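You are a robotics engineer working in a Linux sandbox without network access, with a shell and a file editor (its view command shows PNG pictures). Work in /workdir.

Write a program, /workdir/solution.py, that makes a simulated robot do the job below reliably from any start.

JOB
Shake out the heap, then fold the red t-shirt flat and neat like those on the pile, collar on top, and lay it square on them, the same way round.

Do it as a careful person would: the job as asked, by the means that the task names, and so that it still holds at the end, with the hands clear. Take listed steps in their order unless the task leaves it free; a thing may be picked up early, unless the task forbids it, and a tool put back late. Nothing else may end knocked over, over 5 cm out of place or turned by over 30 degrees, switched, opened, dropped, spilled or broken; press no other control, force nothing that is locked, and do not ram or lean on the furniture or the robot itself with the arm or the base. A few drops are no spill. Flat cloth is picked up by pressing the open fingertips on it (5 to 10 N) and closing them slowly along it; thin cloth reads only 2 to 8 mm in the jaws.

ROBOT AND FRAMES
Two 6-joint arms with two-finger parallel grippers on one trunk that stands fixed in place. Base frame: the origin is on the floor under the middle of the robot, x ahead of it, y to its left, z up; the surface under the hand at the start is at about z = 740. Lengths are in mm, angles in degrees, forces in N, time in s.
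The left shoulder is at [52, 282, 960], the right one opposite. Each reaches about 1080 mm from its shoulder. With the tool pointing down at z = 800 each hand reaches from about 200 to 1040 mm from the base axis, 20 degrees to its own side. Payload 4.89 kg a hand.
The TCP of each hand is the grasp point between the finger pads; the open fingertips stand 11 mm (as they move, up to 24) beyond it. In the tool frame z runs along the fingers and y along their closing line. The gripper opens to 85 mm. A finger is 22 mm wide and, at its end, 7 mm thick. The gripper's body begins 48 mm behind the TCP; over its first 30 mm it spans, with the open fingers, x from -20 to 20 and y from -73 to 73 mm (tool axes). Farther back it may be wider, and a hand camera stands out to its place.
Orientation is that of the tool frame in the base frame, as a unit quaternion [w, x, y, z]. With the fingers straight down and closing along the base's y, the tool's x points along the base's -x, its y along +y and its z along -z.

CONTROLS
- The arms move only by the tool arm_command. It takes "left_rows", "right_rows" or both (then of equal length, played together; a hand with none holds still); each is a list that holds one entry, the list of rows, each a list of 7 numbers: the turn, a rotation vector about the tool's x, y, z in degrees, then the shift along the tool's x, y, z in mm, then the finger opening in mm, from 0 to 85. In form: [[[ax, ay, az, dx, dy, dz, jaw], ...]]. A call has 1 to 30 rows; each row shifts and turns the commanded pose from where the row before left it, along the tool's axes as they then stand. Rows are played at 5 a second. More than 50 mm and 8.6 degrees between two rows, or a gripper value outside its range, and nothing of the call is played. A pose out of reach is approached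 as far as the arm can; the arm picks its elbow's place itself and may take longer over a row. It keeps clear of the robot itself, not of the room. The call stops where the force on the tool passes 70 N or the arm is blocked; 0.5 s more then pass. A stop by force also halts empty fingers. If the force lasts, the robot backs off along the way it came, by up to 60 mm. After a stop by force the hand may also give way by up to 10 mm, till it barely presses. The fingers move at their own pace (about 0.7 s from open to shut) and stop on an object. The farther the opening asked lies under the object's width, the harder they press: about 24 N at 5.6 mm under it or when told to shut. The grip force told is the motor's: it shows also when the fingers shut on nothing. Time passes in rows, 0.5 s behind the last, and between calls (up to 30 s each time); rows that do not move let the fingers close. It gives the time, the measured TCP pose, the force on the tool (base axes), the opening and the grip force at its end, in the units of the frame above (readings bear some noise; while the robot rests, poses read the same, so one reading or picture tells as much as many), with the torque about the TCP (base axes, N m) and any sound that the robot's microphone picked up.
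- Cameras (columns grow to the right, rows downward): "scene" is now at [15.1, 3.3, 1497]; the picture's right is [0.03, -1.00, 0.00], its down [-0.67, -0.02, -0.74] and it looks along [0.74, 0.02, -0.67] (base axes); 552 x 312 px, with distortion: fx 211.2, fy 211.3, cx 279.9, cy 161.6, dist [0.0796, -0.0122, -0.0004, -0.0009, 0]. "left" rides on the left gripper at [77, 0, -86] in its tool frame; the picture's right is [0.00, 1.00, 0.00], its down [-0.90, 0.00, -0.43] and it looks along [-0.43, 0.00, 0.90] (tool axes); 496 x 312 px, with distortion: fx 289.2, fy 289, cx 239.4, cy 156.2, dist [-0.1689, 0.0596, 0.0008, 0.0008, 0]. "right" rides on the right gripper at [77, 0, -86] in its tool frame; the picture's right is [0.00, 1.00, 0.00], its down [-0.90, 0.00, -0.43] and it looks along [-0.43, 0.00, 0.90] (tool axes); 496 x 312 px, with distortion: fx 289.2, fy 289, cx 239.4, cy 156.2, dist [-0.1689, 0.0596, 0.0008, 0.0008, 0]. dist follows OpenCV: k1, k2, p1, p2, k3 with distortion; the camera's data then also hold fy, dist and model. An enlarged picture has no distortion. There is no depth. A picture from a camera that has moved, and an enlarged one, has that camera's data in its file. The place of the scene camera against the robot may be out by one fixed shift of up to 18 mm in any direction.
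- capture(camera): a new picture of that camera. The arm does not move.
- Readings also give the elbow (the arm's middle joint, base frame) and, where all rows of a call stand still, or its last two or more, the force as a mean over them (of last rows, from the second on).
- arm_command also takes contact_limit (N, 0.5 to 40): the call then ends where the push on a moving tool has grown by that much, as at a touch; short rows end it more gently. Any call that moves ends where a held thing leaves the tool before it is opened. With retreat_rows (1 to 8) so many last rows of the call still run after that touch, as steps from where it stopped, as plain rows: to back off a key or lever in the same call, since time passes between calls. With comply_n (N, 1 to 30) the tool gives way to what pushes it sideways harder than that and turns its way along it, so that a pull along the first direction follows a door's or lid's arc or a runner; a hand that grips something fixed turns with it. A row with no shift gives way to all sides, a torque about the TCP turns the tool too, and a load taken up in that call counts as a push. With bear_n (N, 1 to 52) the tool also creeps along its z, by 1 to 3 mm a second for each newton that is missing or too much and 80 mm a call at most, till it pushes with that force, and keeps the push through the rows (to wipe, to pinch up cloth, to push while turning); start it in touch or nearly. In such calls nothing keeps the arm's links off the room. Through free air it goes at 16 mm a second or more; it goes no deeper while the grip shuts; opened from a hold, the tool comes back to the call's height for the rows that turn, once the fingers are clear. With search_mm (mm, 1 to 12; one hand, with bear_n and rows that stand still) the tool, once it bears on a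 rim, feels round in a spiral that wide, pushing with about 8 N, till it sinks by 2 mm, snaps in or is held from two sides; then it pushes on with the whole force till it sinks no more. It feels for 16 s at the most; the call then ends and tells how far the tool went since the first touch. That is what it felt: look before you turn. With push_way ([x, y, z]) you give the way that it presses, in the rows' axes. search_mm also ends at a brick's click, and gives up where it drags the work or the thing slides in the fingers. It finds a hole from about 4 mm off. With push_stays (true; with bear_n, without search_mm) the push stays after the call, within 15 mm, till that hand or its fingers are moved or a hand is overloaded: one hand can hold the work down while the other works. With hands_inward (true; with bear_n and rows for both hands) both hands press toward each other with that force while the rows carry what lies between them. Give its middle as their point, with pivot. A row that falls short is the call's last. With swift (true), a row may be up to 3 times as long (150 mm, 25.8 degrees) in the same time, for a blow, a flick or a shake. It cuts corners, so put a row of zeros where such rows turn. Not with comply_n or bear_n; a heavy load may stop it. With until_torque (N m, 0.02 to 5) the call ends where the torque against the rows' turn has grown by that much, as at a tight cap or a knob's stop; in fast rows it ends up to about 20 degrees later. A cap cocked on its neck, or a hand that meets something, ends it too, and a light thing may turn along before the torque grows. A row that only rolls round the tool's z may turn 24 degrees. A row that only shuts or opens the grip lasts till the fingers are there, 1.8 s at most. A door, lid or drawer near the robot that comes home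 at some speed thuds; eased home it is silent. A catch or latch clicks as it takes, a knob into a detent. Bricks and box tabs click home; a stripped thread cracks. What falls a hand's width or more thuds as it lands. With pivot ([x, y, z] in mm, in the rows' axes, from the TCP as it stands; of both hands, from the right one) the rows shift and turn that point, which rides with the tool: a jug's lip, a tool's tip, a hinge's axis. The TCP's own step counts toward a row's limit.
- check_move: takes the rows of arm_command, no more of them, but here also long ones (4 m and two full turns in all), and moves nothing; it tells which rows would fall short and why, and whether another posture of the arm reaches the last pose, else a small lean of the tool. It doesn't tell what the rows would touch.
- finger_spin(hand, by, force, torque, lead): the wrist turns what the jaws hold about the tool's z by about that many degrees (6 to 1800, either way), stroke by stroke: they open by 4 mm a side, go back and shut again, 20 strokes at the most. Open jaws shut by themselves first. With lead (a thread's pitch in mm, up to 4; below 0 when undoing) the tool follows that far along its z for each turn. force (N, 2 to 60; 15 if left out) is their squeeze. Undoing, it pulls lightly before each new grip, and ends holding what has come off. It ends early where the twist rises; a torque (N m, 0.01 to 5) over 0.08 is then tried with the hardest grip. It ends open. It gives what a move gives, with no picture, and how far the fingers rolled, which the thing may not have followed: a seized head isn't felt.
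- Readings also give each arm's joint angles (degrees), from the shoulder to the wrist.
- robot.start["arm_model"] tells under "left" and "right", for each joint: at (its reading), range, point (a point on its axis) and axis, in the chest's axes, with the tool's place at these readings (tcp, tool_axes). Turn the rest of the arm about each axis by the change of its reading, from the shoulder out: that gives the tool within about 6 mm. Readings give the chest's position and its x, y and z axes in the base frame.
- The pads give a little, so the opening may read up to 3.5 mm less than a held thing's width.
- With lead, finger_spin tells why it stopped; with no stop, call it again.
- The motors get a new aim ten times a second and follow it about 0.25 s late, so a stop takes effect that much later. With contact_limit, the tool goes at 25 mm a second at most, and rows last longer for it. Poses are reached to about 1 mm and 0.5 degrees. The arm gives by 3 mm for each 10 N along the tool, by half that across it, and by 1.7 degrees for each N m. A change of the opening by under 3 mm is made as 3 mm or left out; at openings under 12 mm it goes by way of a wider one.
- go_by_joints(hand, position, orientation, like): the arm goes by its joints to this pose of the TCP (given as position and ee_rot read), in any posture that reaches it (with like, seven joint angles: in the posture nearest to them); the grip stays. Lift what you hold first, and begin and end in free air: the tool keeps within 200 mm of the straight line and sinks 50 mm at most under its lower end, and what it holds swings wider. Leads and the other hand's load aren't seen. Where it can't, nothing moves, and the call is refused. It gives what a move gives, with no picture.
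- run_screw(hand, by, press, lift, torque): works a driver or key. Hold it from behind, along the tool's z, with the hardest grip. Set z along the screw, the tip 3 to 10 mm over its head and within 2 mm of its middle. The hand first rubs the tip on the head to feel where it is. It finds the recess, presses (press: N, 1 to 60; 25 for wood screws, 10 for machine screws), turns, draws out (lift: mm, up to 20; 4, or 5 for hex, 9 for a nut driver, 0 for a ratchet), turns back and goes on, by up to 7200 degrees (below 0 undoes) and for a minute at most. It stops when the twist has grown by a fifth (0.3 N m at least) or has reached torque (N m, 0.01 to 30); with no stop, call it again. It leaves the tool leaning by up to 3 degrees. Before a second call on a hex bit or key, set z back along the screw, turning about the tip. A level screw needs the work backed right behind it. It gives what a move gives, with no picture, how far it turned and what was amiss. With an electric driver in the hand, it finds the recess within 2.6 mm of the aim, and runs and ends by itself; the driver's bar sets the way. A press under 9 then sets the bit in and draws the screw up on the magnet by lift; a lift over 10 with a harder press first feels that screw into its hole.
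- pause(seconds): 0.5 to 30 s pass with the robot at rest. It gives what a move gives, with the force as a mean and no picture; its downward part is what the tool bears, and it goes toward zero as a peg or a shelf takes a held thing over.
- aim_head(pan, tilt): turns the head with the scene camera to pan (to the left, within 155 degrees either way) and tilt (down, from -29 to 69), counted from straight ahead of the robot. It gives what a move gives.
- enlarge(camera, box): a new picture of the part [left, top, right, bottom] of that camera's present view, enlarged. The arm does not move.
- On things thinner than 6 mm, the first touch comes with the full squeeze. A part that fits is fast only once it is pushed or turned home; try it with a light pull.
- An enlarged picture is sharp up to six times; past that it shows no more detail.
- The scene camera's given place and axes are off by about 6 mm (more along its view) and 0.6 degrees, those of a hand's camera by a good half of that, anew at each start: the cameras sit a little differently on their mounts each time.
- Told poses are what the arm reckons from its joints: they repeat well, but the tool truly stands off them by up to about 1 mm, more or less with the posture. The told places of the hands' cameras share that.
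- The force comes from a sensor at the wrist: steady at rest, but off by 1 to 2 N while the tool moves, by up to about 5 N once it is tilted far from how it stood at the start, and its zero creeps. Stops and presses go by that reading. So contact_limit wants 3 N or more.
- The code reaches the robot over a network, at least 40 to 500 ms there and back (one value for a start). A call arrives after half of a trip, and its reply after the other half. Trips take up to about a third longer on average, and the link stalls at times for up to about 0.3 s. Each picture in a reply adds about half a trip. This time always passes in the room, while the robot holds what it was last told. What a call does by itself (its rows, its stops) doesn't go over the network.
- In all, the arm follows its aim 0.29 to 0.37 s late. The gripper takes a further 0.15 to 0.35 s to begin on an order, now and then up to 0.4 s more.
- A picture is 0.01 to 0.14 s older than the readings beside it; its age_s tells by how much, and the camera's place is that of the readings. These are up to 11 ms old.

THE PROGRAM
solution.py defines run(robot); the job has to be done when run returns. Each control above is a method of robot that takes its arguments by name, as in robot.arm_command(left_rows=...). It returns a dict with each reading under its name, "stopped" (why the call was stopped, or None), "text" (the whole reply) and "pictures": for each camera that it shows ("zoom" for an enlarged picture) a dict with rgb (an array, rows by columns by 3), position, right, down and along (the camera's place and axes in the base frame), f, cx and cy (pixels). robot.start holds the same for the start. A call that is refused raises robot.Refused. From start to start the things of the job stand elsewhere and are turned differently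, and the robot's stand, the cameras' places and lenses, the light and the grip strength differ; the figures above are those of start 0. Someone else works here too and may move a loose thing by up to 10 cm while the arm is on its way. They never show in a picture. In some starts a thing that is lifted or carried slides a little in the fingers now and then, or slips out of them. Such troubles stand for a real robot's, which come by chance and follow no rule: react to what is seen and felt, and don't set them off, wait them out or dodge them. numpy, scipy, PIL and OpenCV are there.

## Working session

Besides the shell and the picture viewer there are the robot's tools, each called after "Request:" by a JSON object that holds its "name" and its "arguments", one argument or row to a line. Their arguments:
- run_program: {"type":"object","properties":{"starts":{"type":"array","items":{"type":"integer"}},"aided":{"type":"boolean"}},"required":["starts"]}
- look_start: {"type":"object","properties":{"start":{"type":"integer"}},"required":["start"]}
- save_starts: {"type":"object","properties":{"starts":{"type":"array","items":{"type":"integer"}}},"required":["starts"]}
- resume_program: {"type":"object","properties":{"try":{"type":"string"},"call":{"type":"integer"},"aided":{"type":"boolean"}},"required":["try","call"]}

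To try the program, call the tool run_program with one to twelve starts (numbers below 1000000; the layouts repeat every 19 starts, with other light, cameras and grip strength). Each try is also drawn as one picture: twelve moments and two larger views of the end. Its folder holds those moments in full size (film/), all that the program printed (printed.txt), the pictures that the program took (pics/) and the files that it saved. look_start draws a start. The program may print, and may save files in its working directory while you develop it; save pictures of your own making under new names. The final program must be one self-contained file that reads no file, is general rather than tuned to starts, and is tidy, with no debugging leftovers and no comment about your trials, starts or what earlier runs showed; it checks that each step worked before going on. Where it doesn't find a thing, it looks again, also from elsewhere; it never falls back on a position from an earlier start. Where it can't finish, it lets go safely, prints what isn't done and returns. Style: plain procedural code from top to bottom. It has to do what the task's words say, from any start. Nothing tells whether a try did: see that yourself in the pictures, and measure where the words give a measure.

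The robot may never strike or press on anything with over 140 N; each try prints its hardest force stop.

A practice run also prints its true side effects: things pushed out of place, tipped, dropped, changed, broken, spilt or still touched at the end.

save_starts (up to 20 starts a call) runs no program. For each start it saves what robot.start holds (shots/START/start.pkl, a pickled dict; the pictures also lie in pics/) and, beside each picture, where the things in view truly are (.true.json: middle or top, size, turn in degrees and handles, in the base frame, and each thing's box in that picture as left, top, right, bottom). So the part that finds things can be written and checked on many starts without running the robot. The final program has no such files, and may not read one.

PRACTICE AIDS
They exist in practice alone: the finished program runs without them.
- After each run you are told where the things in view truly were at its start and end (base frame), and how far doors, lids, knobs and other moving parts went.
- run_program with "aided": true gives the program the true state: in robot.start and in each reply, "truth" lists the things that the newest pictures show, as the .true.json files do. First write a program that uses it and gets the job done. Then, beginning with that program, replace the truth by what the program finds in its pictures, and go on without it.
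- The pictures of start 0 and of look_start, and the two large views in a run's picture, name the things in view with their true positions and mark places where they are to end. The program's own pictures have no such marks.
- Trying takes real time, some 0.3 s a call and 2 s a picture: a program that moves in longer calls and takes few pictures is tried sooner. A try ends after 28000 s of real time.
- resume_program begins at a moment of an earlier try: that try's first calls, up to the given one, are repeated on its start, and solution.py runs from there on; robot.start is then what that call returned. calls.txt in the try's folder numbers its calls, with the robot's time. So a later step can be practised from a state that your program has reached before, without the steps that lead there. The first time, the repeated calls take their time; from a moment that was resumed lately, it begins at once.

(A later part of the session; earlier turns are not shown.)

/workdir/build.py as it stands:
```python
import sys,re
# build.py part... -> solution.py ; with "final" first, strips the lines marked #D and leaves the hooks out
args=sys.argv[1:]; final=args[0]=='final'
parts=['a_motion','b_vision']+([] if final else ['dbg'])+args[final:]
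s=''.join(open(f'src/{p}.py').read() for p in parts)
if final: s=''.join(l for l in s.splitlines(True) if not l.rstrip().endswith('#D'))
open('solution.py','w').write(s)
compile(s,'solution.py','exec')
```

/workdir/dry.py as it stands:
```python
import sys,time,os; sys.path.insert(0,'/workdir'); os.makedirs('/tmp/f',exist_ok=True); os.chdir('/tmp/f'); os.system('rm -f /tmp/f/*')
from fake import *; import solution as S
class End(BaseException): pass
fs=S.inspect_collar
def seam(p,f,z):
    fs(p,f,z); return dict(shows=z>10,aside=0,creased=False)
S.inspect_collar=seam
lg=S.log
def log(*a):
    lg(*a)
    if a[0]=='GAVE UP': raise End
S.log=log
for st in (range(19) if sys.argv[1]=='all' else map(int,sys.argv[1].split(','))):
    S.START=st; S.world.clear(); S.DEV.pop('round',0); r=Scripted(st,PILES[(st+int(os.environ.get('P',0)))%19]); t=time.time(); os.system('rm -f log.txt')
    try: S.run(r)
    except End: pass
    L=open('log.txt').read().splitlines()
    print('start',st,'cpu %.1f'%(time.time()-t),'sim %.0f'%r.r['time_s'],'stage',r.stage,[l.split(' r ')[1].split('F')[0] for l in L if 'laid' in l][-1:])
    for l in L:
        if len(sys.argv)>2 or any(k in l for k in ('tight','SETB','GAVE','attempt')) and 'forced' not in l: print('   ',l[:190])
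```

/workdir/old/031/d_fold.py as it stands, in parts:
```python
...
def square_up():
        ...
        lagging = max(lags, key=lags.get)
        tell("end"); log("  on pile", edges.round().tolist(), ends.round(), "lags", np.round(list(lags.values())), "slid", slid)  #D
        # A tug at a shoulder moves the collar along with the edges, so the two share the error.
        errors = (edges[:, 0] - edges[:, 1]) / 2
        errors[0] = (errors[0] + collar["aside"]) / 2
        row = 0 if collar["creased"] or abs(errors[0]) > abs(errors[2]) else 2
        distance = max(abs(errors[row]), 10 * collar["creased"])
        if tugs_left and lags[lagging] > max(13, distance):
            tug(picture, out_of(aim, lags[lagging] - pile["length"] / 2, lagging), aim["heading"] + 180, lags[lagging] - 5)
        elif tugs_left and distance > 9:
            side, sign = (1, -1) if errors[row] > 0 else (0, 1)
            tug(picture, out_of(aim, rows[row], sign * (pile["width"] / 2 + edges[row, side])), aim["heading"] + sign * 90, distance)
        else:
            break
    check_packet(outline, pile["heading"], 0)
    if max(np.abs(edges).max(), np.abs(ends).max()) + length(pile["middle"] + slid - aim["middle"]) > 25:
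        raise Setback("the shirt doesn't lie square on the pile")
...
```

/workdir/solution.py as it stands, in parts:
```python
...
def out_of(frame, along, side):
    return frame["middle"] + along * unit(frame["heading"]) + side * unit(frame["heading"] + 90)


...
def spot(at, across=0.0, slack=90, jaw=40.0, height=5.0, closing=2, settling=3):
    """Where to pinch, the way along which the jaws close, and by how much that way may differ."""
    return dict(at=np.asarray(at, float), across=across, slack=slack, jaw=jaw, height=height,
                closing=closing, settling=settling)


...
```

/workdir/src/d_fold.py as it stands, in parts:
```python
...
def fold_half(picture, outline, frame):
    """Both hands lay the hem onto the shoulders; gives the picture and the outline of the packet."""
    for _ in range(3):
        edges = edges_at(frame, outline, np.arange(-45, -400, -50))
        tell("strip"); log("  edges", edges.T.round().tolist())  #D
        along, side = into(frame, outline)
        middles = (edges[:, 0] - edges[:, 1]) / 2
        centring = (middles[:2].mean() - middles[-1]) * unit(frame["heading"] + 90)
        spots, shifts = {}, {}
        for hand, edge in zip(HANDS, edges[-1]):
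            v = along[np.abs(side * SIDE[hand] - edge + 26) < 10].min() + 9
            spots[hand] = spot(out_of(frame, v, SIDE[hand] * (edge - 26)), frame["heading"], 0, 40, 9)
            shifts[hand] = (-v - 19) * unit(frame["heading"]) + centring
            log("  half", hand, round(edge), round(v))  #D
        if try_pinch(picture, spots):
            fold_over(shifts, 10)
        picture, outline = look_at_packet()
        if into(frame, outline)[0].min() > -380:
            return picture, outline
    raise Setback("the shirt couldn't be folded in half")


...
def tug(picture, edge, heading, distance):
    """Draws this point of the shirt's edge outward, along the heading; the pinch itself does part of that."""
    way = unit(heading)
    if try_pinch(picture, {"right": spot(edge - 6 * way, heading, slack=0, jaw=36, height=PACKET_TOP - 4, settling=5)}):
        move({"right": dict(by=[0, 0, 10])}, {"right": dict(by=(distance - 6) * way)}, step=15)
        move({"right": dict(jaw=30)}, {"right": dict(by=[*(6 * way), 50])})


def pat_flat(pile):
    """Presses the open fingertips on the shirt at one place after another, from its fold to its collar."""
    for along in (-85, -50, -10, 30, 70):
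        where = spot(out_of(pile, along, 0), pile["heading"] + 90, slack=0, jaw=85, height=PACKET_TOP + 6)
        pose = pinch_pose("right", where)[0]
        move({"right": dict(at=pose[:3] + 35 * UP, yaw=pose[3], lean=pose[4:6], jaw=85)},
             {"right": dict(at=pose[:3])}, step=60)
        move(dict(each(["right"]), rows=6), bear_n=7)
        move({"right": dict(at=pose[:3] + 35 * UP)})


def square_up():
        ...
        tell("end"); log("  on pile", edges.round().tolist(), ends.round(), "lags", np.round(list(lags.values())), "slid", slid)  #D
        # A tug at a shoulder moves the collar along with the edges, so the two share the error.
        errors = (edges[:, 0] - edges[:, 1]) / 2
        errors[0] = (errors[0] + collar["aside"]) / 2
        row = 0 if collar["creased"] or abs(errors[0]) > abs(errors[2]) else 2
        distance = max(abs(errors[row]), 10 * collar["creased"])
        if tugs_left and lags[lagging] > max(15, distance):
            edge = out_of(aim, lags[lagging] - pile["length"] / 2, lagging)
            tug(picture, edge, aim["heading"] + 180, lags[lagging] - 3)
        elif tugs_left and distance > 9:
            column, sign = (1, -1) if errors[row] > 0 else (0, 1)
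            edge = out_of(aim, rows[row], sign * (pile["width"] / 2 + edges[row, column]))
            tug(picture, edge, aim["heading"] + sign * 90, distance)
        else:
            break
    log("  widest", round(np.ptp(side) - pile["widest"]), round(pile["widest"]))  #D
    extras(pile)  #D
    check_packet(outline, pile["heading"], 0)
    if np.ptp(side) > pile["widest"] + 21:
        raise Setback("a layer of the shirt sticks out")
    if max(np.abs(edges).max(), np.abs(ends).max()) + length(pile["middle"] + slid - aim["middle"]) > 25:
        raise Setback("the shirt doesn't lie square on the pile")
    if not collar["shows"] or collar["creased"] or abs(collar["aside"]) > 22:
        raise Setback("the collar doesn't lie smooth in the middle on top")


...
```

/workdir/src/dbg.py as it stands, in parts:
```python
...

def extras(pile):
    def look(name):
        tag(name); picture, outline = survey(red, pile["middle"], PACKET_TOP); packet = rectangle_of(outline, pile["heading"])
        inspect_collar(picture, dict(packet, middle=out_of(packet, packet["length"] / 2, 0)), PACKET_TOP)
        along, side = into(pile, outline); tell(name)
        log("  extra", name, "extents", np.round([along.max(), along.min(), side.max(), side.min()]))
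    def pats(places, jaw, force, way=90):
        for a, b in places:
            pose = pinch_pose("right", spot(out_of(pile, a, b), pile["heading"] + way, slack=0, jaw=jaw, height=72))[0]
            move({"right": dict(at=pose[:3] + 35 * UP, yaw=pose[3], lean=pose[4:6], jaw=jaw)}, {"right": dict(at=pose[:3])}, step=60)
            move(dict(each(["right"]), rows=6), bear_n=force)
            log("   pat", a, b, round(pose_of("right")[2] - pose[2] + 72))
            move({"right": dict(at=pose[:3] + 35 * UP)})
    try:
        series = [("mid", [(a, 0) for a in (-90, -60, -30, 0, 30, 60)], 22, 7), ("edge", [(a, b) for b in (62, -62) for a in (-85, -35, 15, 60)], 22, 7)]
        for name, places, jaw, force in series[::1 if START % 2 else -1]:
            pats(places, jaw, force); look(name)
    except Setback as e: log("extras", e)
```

```bash
cd /workdir; for d in runs/034_start*; do echo "== ${d: -3}"; awk '/ T /{h=$NF} /on pile/{sub(/.*on pile/,"");print "  ",$0,"top",h-50} /widest/{w=$3} / extra /{sub(/.*extra /,"");print "     ",$0,"top",h-50} /packet \{/{s=$0; sub(/.*sizes/,"",s)} / pat /{p=p" "$NF} /SETB|GAVE/{print} END{print "   final",s,"widest",w; print "   pats",p}' $d/log.txt; done; python endv.py 034 last 6
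```

```text
== 209
    [[-2.0, 4.0], [5.0, 1.0], [6.0, -2.0]] [6. 8.] lags [-4. -6.] slid [0. 0.] top 34
    [[7.0, -3.0], [10.0, -5.0], [9.0, -4.0]] [8. 5.] lags [-3. -4.] slid [0. 0.] top 35
      mid extents [ 112. -111.   95.  -83.] top 33
      edge extents [ 111. -112.   97.  -82.] top 32
   final  [ 2.9 13.9] out 2 corners [12.  7.] widest 3
   pats  63 64 66 67 66 61 63 66 66 62 64 63 62 61
== 210
    [[3.0, 11.0], [5.0, 6.0], [-2.0, 1.0]] [-1.  4.] lags [-0. -1.] slid [0. 0.] top 34
      edge extents [ 105. -111.   92.  -96.] top 30
      mid extents [ 105. -110.   92.  -96.] top 29
   final  [7.1 3.9] out 7 corners [11. 15.] widest 14
   pats  59 59 59 58 58 59 60 57 57 60 61 61 59 57
== 213
    [[20.0, -12.0], [16.0, -6.0], [10.0, -3.0]] [ 4. 17.] lags [-17.  -0.] slid [0. 0.] top 32
    [[16.0, -6.0], [12.0, -3.0], [8.0, -2.0]] [ 7. 16.] lags [-16.  -2.] slid [0. 0.] top 30
      mid extents [ 111. -120.   99.  -81.] top 29
      edge extents [ 109. -120.  100.  -81.] top 29
   final  [ 6.8 19. ] out 2 corners [ 8. 19.] widest 10
   pats  60 62 64 63 61 58 60 60 61 59 61 59 58 58
== 215
    [[13.0, 6.0], [9.0, 3.0], [7.0, -3.0]] [6. 4.] lags [4. 6.] slid [0. 0.] top 40
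      mid extents [ 113. -111.   98.  -92.] top 39
      edge extents [ 112. -111.   98.  -97.] top 31
   final  [11.1  9.6] out 5 corners [20. 23.] widest 17
   pats  57 57 60 63 60 57 59 60 60 61 59 59 59 59
== 217
    [[3.0, 3.0], [6.0, 3.0], [5.0, 5.0]] [14.  3.] lags [2. 8.] slid [0. 0.] top 29
      mid extents [ 121. -108.   93.  -91.] top 29
      edge extents [ 120. -109.   95.  -91.] top 25
   final  [ 6.3 17. ] out 4 corners [11. 19.] widest 7
   pats  60 61 60 60 63 59 63 62 62 61 62 62 60 59
== 221
    [[16.0, -2.0], [14.0, 0.0], [5.0, -4.0]] [4. 7.] lags [-6. -2.] slid [0. 0.] top 33
      mid extents [ 108. -116.  102.  -86.] top 32
      edge extents [ 109. -117.  104.  -87.] top 31
   final  [8.9 8.7] out 4 corners [13. 14.] widest 12
   pats  59 61 62 63 62 58 61 59 60 58 60 59 59 59
== 222
    [[-2.0, 13.0], [4.0, 9.0], [6.0, -1.0]] [ 5. 10.] lags [-1. -8.] slid [0. 0.] top 37
      edge extents [ 111. -118.   93.  -99.] top 37
      mid extents [ 111. -118.   95.  -99.] top 33
   final  [ 6.6 17.3] out 4 corners [20. 18.] widest 14
   pats  62 64 63 60 60 60 60 59 60 60 63 65 64 59
== 223
    [[14.0, -9.0], [13.0, -6.0], [4.0, -15.0]] [12. -4.] lags [ 8. 17.] slid [0. 0.] top 33
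    [[14.0, -7.0], [11.0, -6.0], [6.0, -15.0]] [ 8. -0.] lags [4. 7.] slid [0. 0.] top 32
    [[12.0, -7.0], [7.0, -4.0], [-2.0, -7.0]] [ 8. -2.] lags [4. 7.] slid [0. 0.] top 32
      mid extents [ 117. -107.   99.  -82.] top 30
      edge extents [ 117. -107.  101.  -82.] top 31
   final  [0.2 2.9] out 4 corners [13. 13.] widest 4
   pats  59 61 61 61 60 57 59 60 60 59 61 61 59 59
== 224
    [[16.0, -7.0], [12.0, -1.0], [5.0, 2.0]] [9. 6.] lags [-3.  4.] slid [0. 0.] top 36
      edge extents [ 117. -116.  107.  -89.] top 35
      mid extents [ 117. -115.  106.  -89.] top 32
   final  [ 7.4 11.4] out 2 corners [20. 13.] widest 14
   pats  62 63 62 59 60 59 59 58 59 60 60 61 59 58
== 225
    [[8.0, 7.0], [5.0, 4.0], [0.0, -3.0]] [-5. 13.] lags [-10. -13.] slid [0. 0.] top 41
    [[7.0, 17.0], [5.0, 13.0], [-2.0, 2.0]] [-6. 11.] lags [-10. -10.] slid [0. 0.] top 34
      mid extents [ 102. -122.   94. -103.] top 33
      edge extents [ 102. -122.   94. -104.] top 31
   final  [12.3  5.2] out 6 corners [11. 19.] widest 20
   pats  59 59 62 61 59 58 63 60 62 59 65 60 61 58
== 226
    [[6.0, 2.0], [3.0, -1.0], [6.0, -4.0]] [10.  0.] lags [2. 8.] slid [0. 0.] top 31
      edge extents [ 119. -109.   95.  -89.] top 31
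      mid extents [ 119. -109.   95.  -89.] top 31
   final  [ 1.8 12.7] out 6 corners [ 9. 17.] widest 5
   pats  62 61 61 59 61 61 60 59 59 62 63 63 61 58
== 227
    [[1.0, 14.0], [-3.0, 5.0], [2.0, -3.0]] [11.  4.] lags [10. -4.] slid [0. 0.] top 41
    [[5.0, 12.0], [7.0, 2.0], [10.0, -8.0]] [13.  3.] lags [11. -3.] slid [0. 0.] top 33
    [[5.0, 15.0], [3.0, 7.0], [3.0, -1.0]] [11.  3.] lags [ 9. -3.] slid [0. 0.] top 34
      mid extents [ 116. -109.   94. -101.] top 34
      edge extents [ 116. -109.   94. -103.] top 30
   final  [10.4 11.8] out 10 corners [19. 15.] widest 20
   pats  59 59 60 62 63 58 60 62 62 58 62 60 61 60
```

View /workdir/v/a.png

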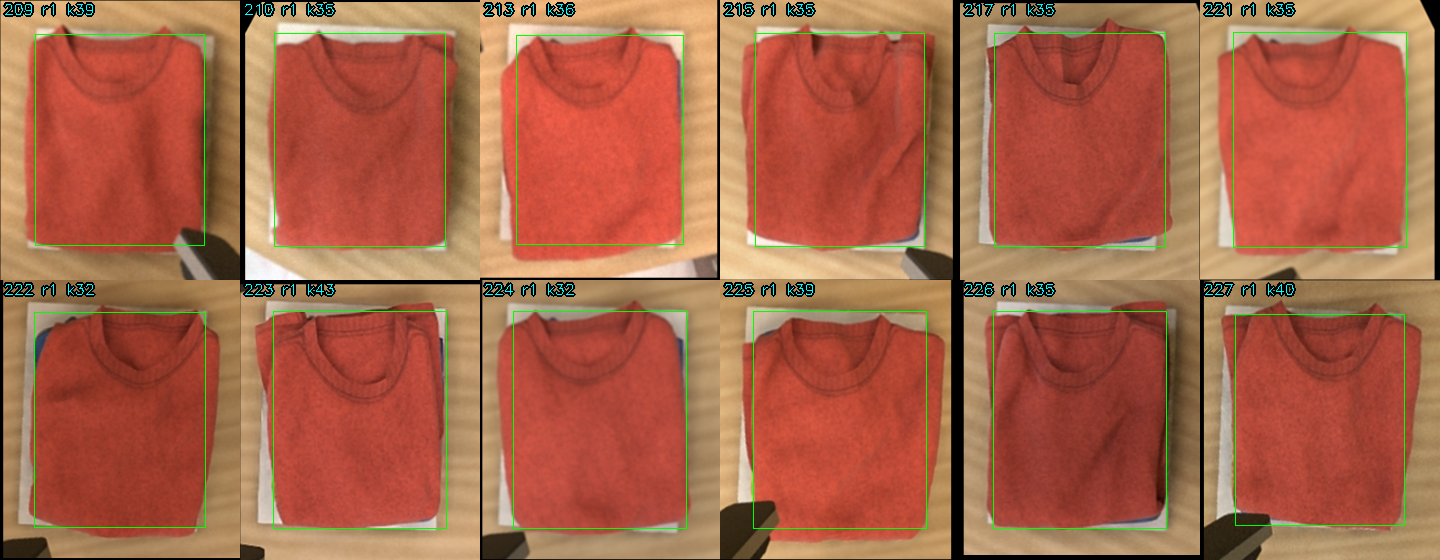

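```bash
cd /workdir; python - <<'E'
def sub(f,pairs):
    s=open(f).read()
    for a,b in pairs:
        assert s.count(a)==1,(f,a,s.count(a))
        s=s.replace(a,b)
    open(f,'w').write(s)
sub('src/d_fold.py',[
('(-v - 19) * unit','(-v - 25) * unit'),
('''    extras(pile)  #D\n''',''),
('(distance - 6) * way','(distance - 3) * way'),
('+ 180, lags[lagging] - 3)','+ 180, lags[lagging] - 5)'),
('''    for along in (-85, -50, -10, 30, 70):
        where = spot(out_of(pile, along, 0), pile''','''    for along, side in [(along, side) for along in (-85, -48, -11, 26, 63) for side in (23, -23)]:
        where = spot(out_of(pile, along, side), pile'''),
])
s=open('src/dbg.py').read(); open('src/dbg.py','w').write(s[:s.index('def extras')])
E
python build.py c_unfold d_fold; for P in 0 7; do P=$P python dry.py all 2>&1 | grep -v "stage 11" | cut -c1-120; done; python build.py final c_unfold d_fold; awk 'length>120' solution.py; grep -nE "#D|\b(tag|tell|note|tight|DEV|START|STEPS|pickle|extras)\b" solution.py; sed -n '/^def check_packet/,$p' solution.py
```

```text
    [251.8] GAVE UP the folded shirt isn't square or not of the pile's size 
    [191.2]   tight right 5 [ 539. -658.  132.   37.   11.   -8.    0.]
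    [248.9] GAVE UP the folded shirt isn't square or not of the pile's size 
def check_packet(outline, heading, loose):
    """The frame of the folded shirt, if it is square and of the pile's size, with so many mm to spare."""
    packet, pile = rectangle_of(outline, heading), world["pile"]
    along, side = into(packet, outline)
    sizes = np.array([packet["width"] - pile["width"], packet["length"] - pile["length"]])
    sticking_out = np.abs(side).max() - packet["width"] / 2
    corners = [length(np.c_[along + packet["length"] / 2, side - sign * packet["width"] / 2]).min() for sign in (1, -1)]
    if np.abs(sizes).max() > 22 + loose or sticking_out > 12 + loose or max(corners) > 34 + loose:
        raise Setback("the folded shirt isn't square or not of the pile's size")
    if abs(wrap(packet["heading"] - heading)) > 15:
        raise Setback("the folded shirt lies askew")
    return packet


def fold_at(frame, outline, aside):
    """How far along the frame the packet's fold lies, this far to the left of the middle."""
    along, side = into(frame, outline)
    return along[np.abs(side - aside) < 12].min()


def fold_spot(packet, outline, aside):
    at = out_of(packet, fold_at(packet, outline, aside) + 6, aside)
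    return spot(at, packet["heading"], slack=0, jaw=56, height=PACKET - 2, closing=3, settling=5)


def turn_over(picture, outline, heading):
    """Both hands lift the packet by its fold and lay it face up; gives its middle and heading there."""
    for tries in range(3):
        if tries:
            picture, outline = look_at_packet()
        packet = check_packet(outline, heading, 10)
        spots = {hand: fold_spot(packet, outline, SIDE[hand] * (packet["width"] / 2 - 26)) for hand in HANDS}
        if try_pinch(picture, spots):
            break
    else:
        raise Setback("the folded shirt couldn't be picked up")
    starts = {hand: pose_of(hand) for hand in HANDS}
    middle, span = (starts["left"] + starts["right"])[:2] / 2, length((starts["left"] - starts["right"])[:2]) + 4

    def abreast(at, ahead, z, way):
        return {hand: dict(at=[*(at + ahead * unit(way) + SIDE[hand] * span / 2 * unit(way + 90)), z],
                           yaw=starts[hand][3] + way - heading, lean=-SIDE[hand] * 12 * unit(way + 90))
                for hand in HANDS}

    heading, way, end = packet["heading"], -35, np.array([290.0, -262.0])
    move(*[abreast(middle, ahead, z, heading) for ahead, z in ((10, 60), (0, 150), (-30, 240))],
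         *[abreast(end, ahead, z, way)
           for ahead, z in ((-265, 240), (-250, 195), (-160, 160), (-80, 105), (-25, 50), (0, 20))], step=35)
    check_hold(HANDS)
    let_go({hand: unit(way) for hand in HANDS}, 50)
    move({"left": left_aside()}, step=85)
    return end - 92 * unit(way), way + 180


# ---------------------------------------------------------------- onto the pile

def tow_onto_pile(place, heading):
    """Tows the packet by its fold round behind the pile and onto it. It would collapse if it hung from one hand."""
    world["pile"] = pile = measure_pile(world["pile"]["middle"])
    for _ in range(3):
        picture, outline = survey(red, place, PACKET)
        packet = check_packet(outline, heading, 10)
        if try_pinch(picture, {"right": fold_spot(packet, outline, 0)}):
            break
    else:
        raise Setback("the folded shirt couldn't be picked up")
    start, first, ahead = pose_of("right"), wrap(packet["heading"] + 180), unit(pile["heading"])
    reach, radius, shift, low, high = 92, 85, 26, 105, 132
    trailing, pivot = start[:2] - (reach + 40) * unit(first), out_of(pile, 95, radius + shift)
    pivot[0] = min(pivot[0], 420)
    straight = bearing(pivot - trailing) + np.degrees(np.arcsin(radius / length(pivot - trailing)))

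    def towing(place, way, z):
        return right_to(place + reach * unit(way), z, yaw=start[3] + way - first, lean=10 * unit(way))

    move(right_to(start[:2], 50), towing(trailing + 40 * unit(first), (first + straight) / 2, low),
         towing(trailing + 120 * unit(straight), straight, low),
         towing(pivot + radius * unit(straight + 90) - 90 * unit(straight), straight, low),
         *[towing(pivot + radius * unit(way + 90), way, high)
           for way in np.linspace(straight, pile["heading"] - 180, 7)], step=35)
    check_hold(["right"])
    end = 17 - packet["length"] / 2
    for last in range(40, 0, -4):
        lowest = changed(pose_of("right"), at=[*out_of(pile, end - 10, 0), 75], lean=last * ahead)
        if not trouble("right", lowest[None]):
            break
    move(right_to(out_of(pile, end + 50, shift / 2), high - 25),
         right_to(out_of(pile, end + 15, 0), 95, lean=0.8 * last * ahead),
         right_to(out_of(pile, end, 0), 70, lean=last * ahead), step=25)
    check_hold(["right"])
    move({"right": dict(jaw=55)}, {"right": dict(by=[*(-22 * ahead), 14], lean=0.85 * last * ahead)},
         {"right": dict(by=[*(-10 * ahead), 60], lean=0.4 * last * ahead)})


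def pile_shift(picture, pile):
    """How far the top shirt has slid from its place, as told by the strips of it that show."""
    grid = patch(pile["middle"], pile["heading"], 170, 150)
    shown = np.uint8(blue(top_view(picture, grid, PILE_TOP)))
    shown = cv2.morphologyEx(shown, cv2.MORPH_OPEN, np.ones((2, 2), np.uint8))
    places = np.reshape(into(pile, grid[shown > 0]), (2, -1))
    beyond = [[(sign * values > size / 2 + np.arange(0, 60)[:, None]).sum(1) > 25 for sign in (1, -1)]
              for values, size in zip(places, (pile["length"], pile["width"]))]
    ahead, left = np.sum(beyond, -1) @ [1, -1]
    return ahead * unit(pile["heading"]) + left * unit(pile["heading"] + 90)


def tug(picture, edge, heading, distance):
    """Draws this point of the shirt's edge outward, along the heading; the pinch itself does part of that."""
    way = unit(heading)
    if try_pinch(picture, {"right": spot(edge - 6 * way, heading, slack=0, jaw=36, height=PACKET_TOP - 4, settling=5)}):
        move({"right": dict(by=[0, 0, 10])}, {"right": dict(by=(distance - 3) * way)}, step=15)
        move({"right": dict(jaw=30)}, {"right": dict(by=[*(6 * way), 50])})


def pat_flat(pile):
    """Presses the open fingertips on the shirt at one place after another, from its fold to its collar."""
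    for along, side in [(along, side) for along in (-85, -48, -11, 26, 63) for side in (23, -23)]:
        where = spot(out_of(pile, along, side), pile["heading"] + 90, slack=0, jaw=85, height=PACKET_TOP + 6)
        pose = pinch_pose("right", where)[0]
        move({"right": dict(at=pose[:3] + 35 * UP, yaw=pose[3], lean=pose[4:6], jaw=85)},
             {"right": dict(at=pose[:3])}, step=60)
        move(dict(each(["right"]), rows=6), bear_n=7)
        move({"right": dict(at=pose[:3] + 35 * UP)})


def square_up():
    """Pats the shirt flat, tugs its edges over the pile's and its collar smooth, and checks edges, size and collar."""
    pile = world["pile"]
    rows = np.linspace(pile["length"] / 2 - 48, 35 - pile["length"] / 2, 3)
    for tugs_left in (4, 3, 2, 1, 0):
        pat_flat(pile)
        picture, outline = survey(red, pile["middle"], PACKET_TOP)
        packet = rectangle_of(outline, pile["heading"])
        collar = inspect_collar(picture, dict(packet, middle=out_of(packet, packet["length"] / 2, 0)), PACKET_TOP)
        slid = pile_shift(picture, pile)
        aim = dict(pile, middle=pile["middle"] + slid * (0.5 if length(slid) < 26 else 1))
        edges = edges_at(aim, outline, rows) - pile["width"] / 2
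        along, side = into(aim, outline)
        ends = np.array([along.max(), -along.min()]) - pile["length"] / 2
        lags = {aside: fold_at(aim, outline, aside) + pile["length"] / 2 for aside in (55, -55)}
        lagging = max(lags, key=lags.get)
        # A tug at a shoulder moves the collar along with the edges, so the two share the error.
        errors = (edges[:, 0] - edges[:, 1]) / 2
        errors[0] = (errors[0] + collar["aside"]) / 2
        row = 0 if collar["creased"] or abs(errors[0]) > abs(errors[2]) else 2
        distance = max(abs(errors[row]), 10 * collar["creased"])
        if tugs_left and lags[lagging] > max(15, distance):
            edge = out_of(aim, lags[lagging] - pile["length"] / 2, lagging)
            tug(picture, edge, aim["heading"] + 180, lags[lagging] - 5)
        elif tugs_left and distance > 9:
            column, sign = (1, -1) if errors[row] > 0 else (0, 1)
            edge = out_of(aim, rows[row], sign * (pile["width"] / 2 + edges[row, column]))
            tug(picture, edge, aim["heading"] + sign * 90, distance)
        else:
            break
    check_packet(outline, pile["heading"], 0)
    if np.ptp(side) > pile["widest"] + 21:
        raise Setback("a layer of the shirt sticks out")
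    if max(np.abs(edges).max(), np.abs(ends).max()) + length(pile["middle"] + slid - aim["middle"]) > 25:
        raise Setback("the shirt doesn't lie square on the pile")
    if not collar["shows"] or collar["creased"] or abs(collar["aside"]) > 22:
        raise Setback("the collar doesn't lie smooth in the middle on top")


def run(robot):
    world.update(robot=robot, reading=robot.start, jaw={hand: 85.0 for hand in HANDS})
    for _ in range(3):
        try:
            if "pile" not in world:
                find_table()
                world["pile"] = measure_pile(find_pile())
            picture, outline, frame = fold_sides(*shake_out(), world["pile"]["width"] - 3)
            picture, outline = fold_half(picture, outline, frame)
            tow_onto_pile(*turn_over(picture, outline, frame["heading"]))
            square_up()
            return
        except (Setback, ValueError) as setback:
            # A ValueError comes of an outline that lacks the part looked for.
            problem = setback if isinstance(setback, Setback) else "the shirt's shape wasn't made out"
            recover()
    print("Not done: the red shirt doesn't lie neatly folded on the pile, because %s." % problem)
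```

```bash
cd /workdir; python build.py c_unfold d_fold; python dry.py 10 v | tail -3 | cut -c1-200; python build.py final c_unfold d_fold; mkdir -p old/035; cp src/*.py solution.py old/035/; md5sum solution.py
```

```text
    [251.8]   widest -4 172
    [251.8]   packet {'middle': array([ 228.2, -667.4]), 'length': 216.2, 'heading': 0.1, 'width': 149.0} sizes [-23.    0.2] out 10 corners [0. 1.]
    [251.8] GAVE UP the folded shirt isn't square or not of the pile's size 
b0ba5eebfc8582b873af486ca47d5a4b  solution.py
```

Request:
{"name": "run_program", "arguments": {
  "starts": [301,302,303,304,305,306,307,308,309,310,311,312]
}}

```text
start 301: the program ran to its end; ended at 376 s after 160 calls; force stops 0; side effects: none; picture: runs/035_start301/film.png
truly, at the start (base frame, mm): red t-shirt middle [835.0, 140.0, 773.0], its own corners (two of the hem, then the upper outer ends) [[802.0, 211.0, 741.0], [839.0, 148.0, 741.0], [769.0, 55.0, 741.0], [882.0, 221.0, 741.0]], the middle of its top edge [851.0, 53.0, 745.0], 20% lying open; light switch rocker middle [884.0, 50.0, 1193.0], turned to 7.0 degrees (shut -7.0, open 7.0)
truly, at the end (base frame, mm): red t-shirt middle [625.0, -470.0, 802.0], its own corners (two of the hem, then the upper outer ends) [[720.0, -497.0, 801.0], [700.0, -524.0, 803.0], [645.0, -452.0, 801.0], [626.0, -518.0, 807.0]], the middle of its top edge [740.0, -492.0, 793.0], 27% lying open; folded blue t-shirt middle [634.0, -465.0, 779.0], turned -103.0 degrees; folded yellow t-shirt middle [644.0, -466.0, 758.0], turned -105.0 degrees; white laundry board middle [640.0, -462.0, 744.0], turned -104.0 degrees
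truly, parts that move: light switch rocker turns from -7 (shut) to 7 (open) degrees: 7 at the start, 7 to 7 on the way, 7 at the end

start 302: the program ran to its end; ended at 867 s after 412 calls; force stops 0; side effects: none; picture: runs/035_start302/film.png
truly, at the start (base frame, mm): red t-shirt middle [762.0, -68.0, 772.0], its own corners (two of the hem, then the upper outer ends) [[791.0, 6.0, 741.0], [768.0, -64.0, 741.0], [652.0, -73.0, 741.0], [855.0, -50.0, 741.0]], the middle of its top edge [707.0, -135.0, 745.0], 21% lying open; light switch rocker middle [884.0, -150.0, 1193.0], turned to 7.0 degrees (shut -7.0, open 7.0); door middle [814.0, 500.0, 999.0], turned to 0.0 degrees (shut 0.0, open 100.0)
truly, at the end (base frame, mm): red t-shirt middle [530.0, -674.0, 801.0], its own corners (two of the hem, then the upper outer ends) [[603.0, -597.0, 797.0], [632.0, -661.0, 796.0], [587.0, -649.0, 795.0], [556.0, -715.0, 803.0]], the middle of its top edge [640.0, -627.0, 791.0], 27% lying open; folded blue t-shirt middle [546.0, -672.0, 779.0], turned -68.0 degrees; folded yellow t-shirt middle [554.0, -664.0, 758.0], turned -71.0 degrees; white laundry board middle [547.0, -666.0, 744.0], turned -71.0 degrees
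truly, parts that move: light switch rocker turns from -7 (shut) to 7 (open) degrees: 7 at the start, 7 to 7 on the way, 7 at the end; door turns from 0 (shut) to 100 (open) degrees: 0 at the start, 0 to 0 on the way, 0 at the end

start 303: the program ran to its end; ended at 293 s after 147 calls; force stops 0; side effects: none; picture: runs/035_start303/film.png
truly, at the start (base frame, mm): red t-shirt middle [829.0, -15.0, 773.0], its own corners (two of the hem, then the upper outer ends) [[823.0, 64.0, 742.0], [835.0, -8.0, 741.0], [734.0, -69.0, 741.0], [882.0, 39.0, 747.0]], the middle of its top edge [811.0, -101.0, 745.0], 19% lying open; light switch rocker middle [884.0, -50.0, 1193.0], turned to 7.0 degrees (shut -7.0, open 7.0)
truly, at the end (base frame, mm): red t-shirt middle [607.0, -490.0, 803.0], its own corners (two of the hem, then the upper outer ends) [[717.0, -474.0, 799.0], [676.0, -515.0, 794.0], [649.0, -473.0, 813.0], [618.0, -544.0, 804.0]], the middle of its top edge [734.0, -496.0, 791.0], 28% lying open; folded blue t-shirt middle [621.0, -494.0, 779.0], turned -99.0 degrees; folded yellow t-shirt middle [631.0, -497.0, 758.0], turned -101.0 degrees; white laundry board middle [627.0, -490.0, 744.0], turned -100.0 degrees
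truly, parts that move: light switch rocker turns from -7 (shut) to 7 (open) degrees: 7 at the start, 7 to 7 on the way, 7 at the end

start 304: the program ran to its end; ended at 309 s after 146 calls; force stops 0; side effects: none; picture: runs/035_start304/film.png
truly, at the start (base frame, mm): red t-shirt middle [818.0, 15.0, 772.0], its own corners (two of the hem, then the upper outer ends) [[806.0, 93.0, 741.0], [821.0, 22.0, 741.0], [725.0, -44.0, 741.0], [885.0, 75.0, 741.0]], the middle of its top edge [804.0, -71.0, 745.0], 20% lying open; door middle [814.0, 599.0, 999.0], turned to 0.0 degrees (shut 0.0, open 100.0); light switch rocker middle [884.0, -50.0, 1193.0], turned to 7.0 degrees (shut -7.0, open 7.0); folded blue t-shirt middle [647.0, -519.0, 779.0], turned -71.0 degrees
truly, at the end (base frame, mm): red t-shirt middle [637.0, -517.0, 802.0], its own corners (two of the hem, then the upper outer ends) [[707.0, -418.0, 794.0], [737.0, -525.0, 797.0], [630.0, -484.0, 811.0], [703.0, -523.0, 806.0]], the middle of its top edge [752.0, -472.0, 792.0], 28% lying open; folded blue t-shirt middle [647.0, -519.0, 779.0], turned -71.0 degrees; folded yellow t-shirt middle [656.0, -510.0, 758.0], turned -73.0 degrees; white laundry board middle [650.0, -513.0, 744.0], turned -72.0 degrees
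truly, parts that move: door turns from 0 (shut) to 100 (open) degrees: 0 at the start, 0 to 0 on the way, 0 at the end; light switch rocker turns from -7 (shut) to 7 (open) degrees: 7 at the start, 7 to 7 on the way, 7 at the end

start 305: the program ran to its end; ended at 394 s after 160 calls; force stops 0; side effects: none; picture: runs/035_start305/film.png
truly, at the start (base frame, mm): red t-shirt middle [793.0, -241.0, 772.0], its own corners (two of the hem, then the upper outer ends) [[798.0, -162.0, 741.0], [797.0, -235.0, 741.0], [689.0, -278.0, 741.0], [876.0, -195.0, 741.0]], the middle of its top edge [761.0, -321.0, 745.0], 20% lying open; door middle [864.0, 350.0, 999.0], turned to 0.0 degrees (shut 0.0, open 100.0)
truly, at the end (base frame, mm): red t-shirt middle [516.0, -796.0, 802.0], its own corners (two of the hem, then the upper outer ends) [[587.0, -737.0, 795.0], [612.0, -787.0, 798.0], [520.0, -752.0, 807.0], [583.0, -807.0, 804.0]], the middle of its top edge [621.0, -732.0, 794.0], 27% lying open; folded blue t-shirt middle [536.0, -792.0, 779.0], turned -62.0 degrees; folded yellow t-shirt middle [542.0, -788.0, 758.0], turned -65.0 degrees; white laundry board middle [539.0, -786.0, 744.0], turned -64.0 degrees
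truly, parts that move: door turns from 0 (shut) to 100 (open) degrees: 0 at the start, 0 to 0 on the way, 0 at the end; light switch rocker turns from -7 (shut) to 7 (open) degrees: 7 at the start, 7 to 7 on the way, 7 at the end

start 306: the program ran to its end; ended at 1514 s after 648 calls; force stops 1, the hardest at 70 N; side effects: none; picture: runs/035_start306/film.png
truly, at the start (base frame, mm): red t-shirt middle [774.0, 45.0, 772.0], its own corners (two of the hem, then the upper outer ends) [[771.0, 123.0, 741.0], [780.0, 51.0, 741.0], [678.0, -6.0, 741.0], [842.0, 95.0, 741.0]], the middle of its top edge [754.0, -41.0, 745.0], 19% lying open; folded blue t-shirt middle [519.0, -454.0, 779.0], turned -83.0 degrees; folded yellow t-shirt middle [531.0, -445.0, 758.0], turned -85.0 degrees; light switch rocker middle [834.0, 0.0, 1193.0], turned to 7.0 degrees (shut -7.0, open 7.0); white laundry board middle [524.0, -449.0, 744.0], turned -84.0 degrees
truly, at the end (base frame, mm): red t-shirt middle [501.0, -457.0, 801.0], its own corners (two of the hem, then the upper outer ends) [[606.0, -404.0, 798.0], [607.0, -495.0, 796.0], [535.0, -433.0, 804.0], [539.0, -467.0, 808.0]], the middle of its top edge [608.0, -438.0, 794.0], 26% lying open; folded blue t-shirt middle [520.0, -454.0, 779.0], turned -82.0 degrees; folded yellow t-shirt middle [531.0, -445.0, 758.0], turned -85.0 degrees; white laundry board middle [524.0, -449.0, 744.0], turned -84.0 degrees
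truly, parts that move: light switch rocker turns from -7 (shut) to 7 (open) degrees: 7 at the start, 7 to 7 on the way, 7 at the end

start 307: the program ran to its end; ended at 325 s after 159 calls; force stops 0; side effects: none; picture: runs/035_start307/film.png
truly, at the start (base frame, mm): red t-shirt middle [822.0, -139.0, 772.0], its own corners (two of the hem, then the upper outer ends) [[833.0, -61.0, 741.0], [828.0, -133.0, 741.0], [718.0, -171.0, 741.0], [890.0, -103.0, 746.0]], the middle of its top edge [786.0, -218.0, 745.0], 19% lying open; door middle [814.0, 449.0, 999.0], turned to 0.0 degrees (shut 0.0, open 100.0); light switch rocker middle [884.0, -200.0, 1193.0], turned to 7.0 degrees (shut -7.0, open 7.0)
truly, at the end (base frame, mm): red t-shirt middle [617.0, -678.0, 803.0], its own corners (two of the hem, then the upper outer ends) [[718.0, -672.0, 796.0], [690.0, -716.0, 804.0], [639.0, -641.0, 799.0], [680.0, -678.0, 811.0]], the middle of its top edge [731.0, -709.0, 791.0], 27% lying open; folded blue t-shirt middle [628.0, -676.0, 779.0], turned -95.0 degrees; folded yellow t-shirt middle [638.0, -678.0, 758.0], turned -98.0 degrees; white laundry board middle [633.0, -672.0, 744.0], turned -96.0 degrees
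truly, parts that move: door turns from 0 (shut) to 100 (open) degrees: 0 at the start, 0 to 0 on the way, 0 at the end; light switch rocker turns from -7 (shut) to 7 (open) degrees: 7 at the start, 7 to 7 on the way, 7 at the end

start 308: the program ran to its end; ended at 344 s after 160 calls; force stops 0; side effects: none; picture: runs/035_start308/film.png
truly, at the start (base frame, mm): red t-shirt middle [827.0, -165.0, 773.0], its own corners (two of the hem, then the upper outer ends) [[828.0, -86.0, 741.0], [833.0, -159.0, 741.0], [728.0, -210.0, 741.0], [894.0, -118.0, 747.0]], the middle of its top edge [801.0, -249.0, 745.0], 19% lying open; door middle [814.0, 449.0, 999.0], turned to 0.0 degrees (shut 0.0, open 100.0); light switch rocker middle [884.0, -200.0, 1193.0], turned to 7.0 degrees (shut -7.0, open 7.0)
truly, at the end (base frame, mm): red t-shirt middle [463.0, -661.0, 801.0], its own corners (two of the hem, then the upper outer ends) [[577.0, -652.0, 799.0], [536.0, -718.0, 803.0], [497.0, -635.0, 799.0], [466.0, -711.0, 803.0]], the middle of its top edge [577.0, -685.0, 794.0], 28% lying open; folded blue t-shirt middle [473.0, -663.0, 779.0], turned -105.0 degrees; folded yellow t-shirt middle [483.0, -663.0, 758.0], turned -108.0 degrees; white laundry board middle [479.0, -660.0, 744.0], turned -106.0 degrees
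truly, parts that move: door turns from 0 (shut) to 100 (open) degrees: 0 at the start, 0 to 0 on the way, 0 at the end; light switch rocker turns from -7 (shut) to 7 (open) degrees: 7 at the start, 7 to 7 on the way, 7 at the end

start 309: the program ran to its end; ended at 294 s after 148 calls; force stops 0; side effects: none; picture: runs/035_start309/film.png
truly, at the start (base frame, mm): red t-shirt middle [750.0, -167.0, 771.0], its own corners (two of the hem, then the upper outer ends) [[776.0, -96.0, 733.0], [755.0, -163.0, 741.0], [639.0, -177.0, 741.0], [839.0, -145.0, 742.0]], the middle of its top edge [697.0, -237.0, 745.0], 20% lying open; door middle [764.0, 350.0, 999.0], turned to 0.0 degrees (shut 0.0, open 100.0); light switch rocker middle [834.0, -300.0, 1193.0], turned to 7.0 degrees (shut -7.0, open 7.0)
truly, at the end (base frame, mm): red t-shirt middle [520.0, -789.0, 801.0], its own corners (two of the hem, then the upper outer ends) [[623.0, -764.0, 796.0], [624.0, -821.0, 798.0], [550.0, -759.0, 799.0], [555.0, -812.0, 810.0]], the middle of its top edge [633.0, -799.0, 794.0], 27% lying open; folded blue t-shirt middle [524.0, -785.0, 779.0], turned -85.0 degrees; folded yellow t-shirt middle [536.0, -777.0, 758.0], turned -88.0 degrees; white laundry board middle [528.0, -780.0, 744.0], turned -86.0 degrees
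truly, parts that move: door turns from 0 (shut) to 100 (open) degrees: 0 at the start, 0 to 0 on the way, 0 at the end; light switch rocker turns from -7 (shut) to 7 (open) degrees: 7 at the start, 7 to 7 on the way, 7 at the end

start 310: the program ran to its end; ended at 1062 s after 512 calls; force stops 0; side effects: none; picture: runs/035_start310/film.png
truly, at the start (base frame, mm): red t-shirt middle [783.0, -314.0, 772.0], its own corners (two of the hem, then the upper outer ends) [[755.0, -239.0, 741.0], [784.0, -306.0, 741.0], [703.0, -390.0, 741.0], [840.0, -239.0, 741.0]], the middle of its top edge [786.0, -401.0, 745.0], 20% lying open; door middle [814.0, 300.0, 999.0], turned to 0.0 degrees (shut 0.0, open 100.0)
truly, at the end (base frame, mm): red t-shirt middle [599.0, -770.0, 803.0], its own corners (two of the hem, then the upper outer ends) [[676.0, -710.0, 803.0], [712.0, -774.0, 796.0], [613.0, -742.0, 805.0], [654.0, -777.0, 808.0]], the middle of its top edge [706.0, -735.0, 791.0], 27% lying open; folded blue t-shirt middle [602.0, -774.0, 779.0], turned -77.0 degrees; folded yellow t-shirt middle [612.0, -762.0, 758.0], turned -79.0 degrees; white laundry board middle [601.0, -763.0, 744.0], turned -74.0 degrees
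truly, parts that move: door turns from 0 (shut) to 100 (open) degrees: 0 at the start, 0 to 0 on the way, 0 at the end; light switch rocker turns from -7 (shut) to 7 (open) degrees: 7 at the start, 7 to 7 on the way, 7 at the end

start 311: the program ran to its end; ended at 410 s after 202 calls; force stops 0; side effects: none; picture: runs/035_start311/film.png
truly, at the start (base frame, mm): red t-shirt middle [756.0, -71.0, 772.0], its own corners (two of the hem, then the upper outer ends) [[762.0, 8.0, 741.0], [760.0, -65.0, 741.0], [651.0, -106.0, 741.0], [836.0, -27.0, 741.0]], the middle of its top edge [722.0, -151.0, 745.0], 20% lying open; light switch rocker middle [834.0, -100.0, 1193.0], turned to 7.0 degrees (shut -7.0, open 7.0); door middle [764.0, 549.0, 999.0], turned to 0.0 degrees (shut 0.0, open 100.0)
truly, at the end (base frame, mm): red t-shirt middle [530.0, -563.0, 801.0], its own corners (two of the hem, then the upper outer ends) [[608.0, -508.0, 797.0], [648.0, -554.0, 796.0], [528.0, -522.0, 804.0], [567.0, -592.0, 803.0]], the middle of its top edge [636.0, -514.0, 797.0], 27% lying open; folded blue t-shirt middle [540.0, -563.0, 779.0], turned -70.0 degrees; folded yellow t-shirt middle [548.0, -554.0, 758.0], turned -72.0 degrees; white laundry board middle [543.0, -557.0, 744.0], turned -71.0 degrees
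truly, parts that move: light switch rocker turns from -7 (shut) to 7 (open) degrees: 7 at the start, 7 to 7 on the way, 7 at the end; door turns from 0 (shut) to 100 (open) degrees: 0 at the start, 0 to 0 on the way, 0 at the end

start 312: the program ran to its end; ended at 395 s after 159 calls; force stops 0; side effects: none; picture: runs/035_start312/film.png
truly, at the start (base frame, mm): red t-shirt middle [785.0, -129.0, 772.0], its own corners (two of the hem, then the upper outer ends) [[803.0, -52.0, 741.0], [790.0, -124.0, 741.0], [676.0, -149.0, 741.0], [874.0, -99.0, 741.0]], the middle of its top edge [740.0, -204.0, 745.0], 20% lying open; folded blue t-shirt middle [536.0, -579.0, 779.0], turned -114.0 degrees; door middle [814.0, 499.0, 999.0], turned to 0.0 degrees (shut 0.0, open 100.0); light switch rocker middle [884.0, -150.0, 1193.0], turned to 7.0 degrees (shut -7.0, open 7.0); folded yellow t-shirt middle [545.0, -575.0, 758.0], turned -117.0 degrees; white laundry board middle [543.0, -577.0, 744.0], turned -115.0 degrees
truly, at the end (base frame, mm): red t-shirt middle [525.0, -567.0, 802.0], its own corners (two of the hem, then the upper outer ends) [[633.0, -571.0, 798.0], [610.0, -628.0, 798.0], [544.0, -534.0, 809.0], [537.0, -613.0, 806.0]], the middle of its top edge [628.0, -616.0, 792.0], 27% lying open; folded blue t-shirt middle [536.0, -579.0, 779.0], turned -114.0 degrees; folded yellow t-shirt middle [545.0, -575.0, 758.0], turned -117.0 degrees; white laundry board middle [543.0, -577.0, 744.0], turned -115.0 degrees
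truly, parts that move: door turns from 0 (shut) to 100 (open) degrees: 0 at the start, 0 to 0 on the way, 0 at the end; light switch rocker turns from -7 (shut) to 7 (open) degrees: 7 at the start, 7 to 7 on the way, 7 at the end
```

```bash
cd /workdir; md5sum solution.py; python fin.py 035 "301:634,-465,-103 302:546,-672,-68 303:621,-494,-99 304:647,-519,-71 305:536,-792,-62 306:520,-454,-82 307:628,-676,-95 308:473,-663,-105 309:524,-785,-85 310:602,-774,-77 311:540,-563,-70 312:536,-579,-114"; cat fin.py; ls runs | grep 035
```

```text
b0ba5eebfc8582b873af486ca47d5a4b  solution.py
301 size 184 x 231 turn -3.7 edges beyond blue: collar 4 fold -2 left -8 right 11 sticks out 3 cam err 2
302 size 175 x 226 turn 4.0 edges beyond blue: collar -3 fold 5 left 10 right -9 sticks out 8 cam err 3
303 size 175 x 230 turn -1.2 edges beyond blue: collar -2 fold 3 left -3 right -6 sticks out 2 cam err 3
304 size 178 x 231 turn 3.8 edges beyond blue: collar 8 fold -1 left 4 right -7 sticks out 3 cam err 3
305 size 174 x 230 turn 0.4 edges beyond blue: collar -6 fold 8 left 1 right -8 sticks out 4 cam err 4
306 size 184 x 221 turn -1.7 edges beyond blue: collar -18 fold 8 left -0 right 5 sticks out 7 cam err 4
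307 size 173 x 228 turn -6.6 edges beyond blue: collar -1 fold 6 left -12 right 9 sticks out 4 cam err 2
308 size 183 x 229 turn 0.1 edges beyond blue: collar 1 fold -1 left -3 right 2 sticks out 2 cam err 3
309 size 181 x 224 turn -4.9 edges beyond blue: collar 0 fold -4 left -10 right 15 sticks out 6 cam err 4
310 size 177 x 232 turn 4.7 edges beyond blue: collar 9 fold -1 left 3 right -4 sticks out 3 cam err 3
311 size 183 x 223 turn 3.1 edges beyond blue: collar 1 fold -1 left 7 right -6 sticks out 4 cam err 4
312 size 183 x 223 turn 0.5 edges beyond blue: collar -4 fold -0 left 5 right -6 sticks out 3 cam err 4
import sys,glob,os,re
from dev import *
import solution as S
# fin.py run 'start:x,y,yaw ...' : last two looks of a final run against the blue shirt's true box
run=sys.argv[1]; ims=[]
for item in sys.argv[2].split():
    st,v=item.split(':'); x,y,yaw=map(float,v.split(',')); fr=dict(middle=np.array([x,y]),heading=yaw+90)
    fs=sorted(glob.glob(f'runs/{run}_start{st}/pics/*_right.png'),key=lambda f:int(os.path.basename(f).split('_')[0]))[-2:]
    ps=[load(f) for f in fs]; g=S.patch(fr['middle'],fr['heading'],150,130,1.0); z=740+66.
    cs=[g[S.largest(S.red(S.top_view(p,g,z)))].mean(0) for p in ps]; e=(cs[1]-cs[0])/2
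    ps[0]['position'][:2]+=e; ps[1]['position'][:2]-=e
    vs=[cv2.remap(p['rgb'],*np.moveaxis(S.project(p,g,z).astype(np.float32),-1,0),cv2.INTER_CUBIC) for p in ps]
    way=(ps[1]['position']-ps[0]['position'])[:2]; half=(g-fr['middle'])@way>0
    ms=[S.red(S.top_view(p,g,z)) for p in ps]; m=S.largest(np.where(half,ms[1],ms[0]))
    o=S.outline_of(m,g); a,s=S.into(fr,o); r=S.rectangle_of(o,fr['heading']); pa,ps_=S.into(r,o)
    print(st,'size %.0f x %.0f'%(r['width'],r['length']),'turn %.1f'%S.wrap(r['heading']-fr['heading']),'edges beyond blue: collar %.0f fold %.0f left %.0f right %.0f'%(a.max()-114.5,-a.min()-114.5,s.max()-94.5,-s.min()-94.5),'sticks out %.0f'%(np.abs(ps_).max()-r['width']/2),'cam err %.0f'%S.length(e))
    im=np.ascontiguousarray(np.where(half[...,None],vs[1],vs[0])[::-1,::-1])
    cv2.rectangle(im,(130-94,150-114),(130+94,150+114),(0,255,0),1); cv2.putText(im,st,(3,14),0,0.5,(0,0,0),2); ims.append(im)
save('v/a.png',sheet(ims,6))
035_start301
035_start302
035_start303
035_start304
035_start305
035_start306
035_start307
035_start308
035_start309
035_start310
035_start311
035_start312
```

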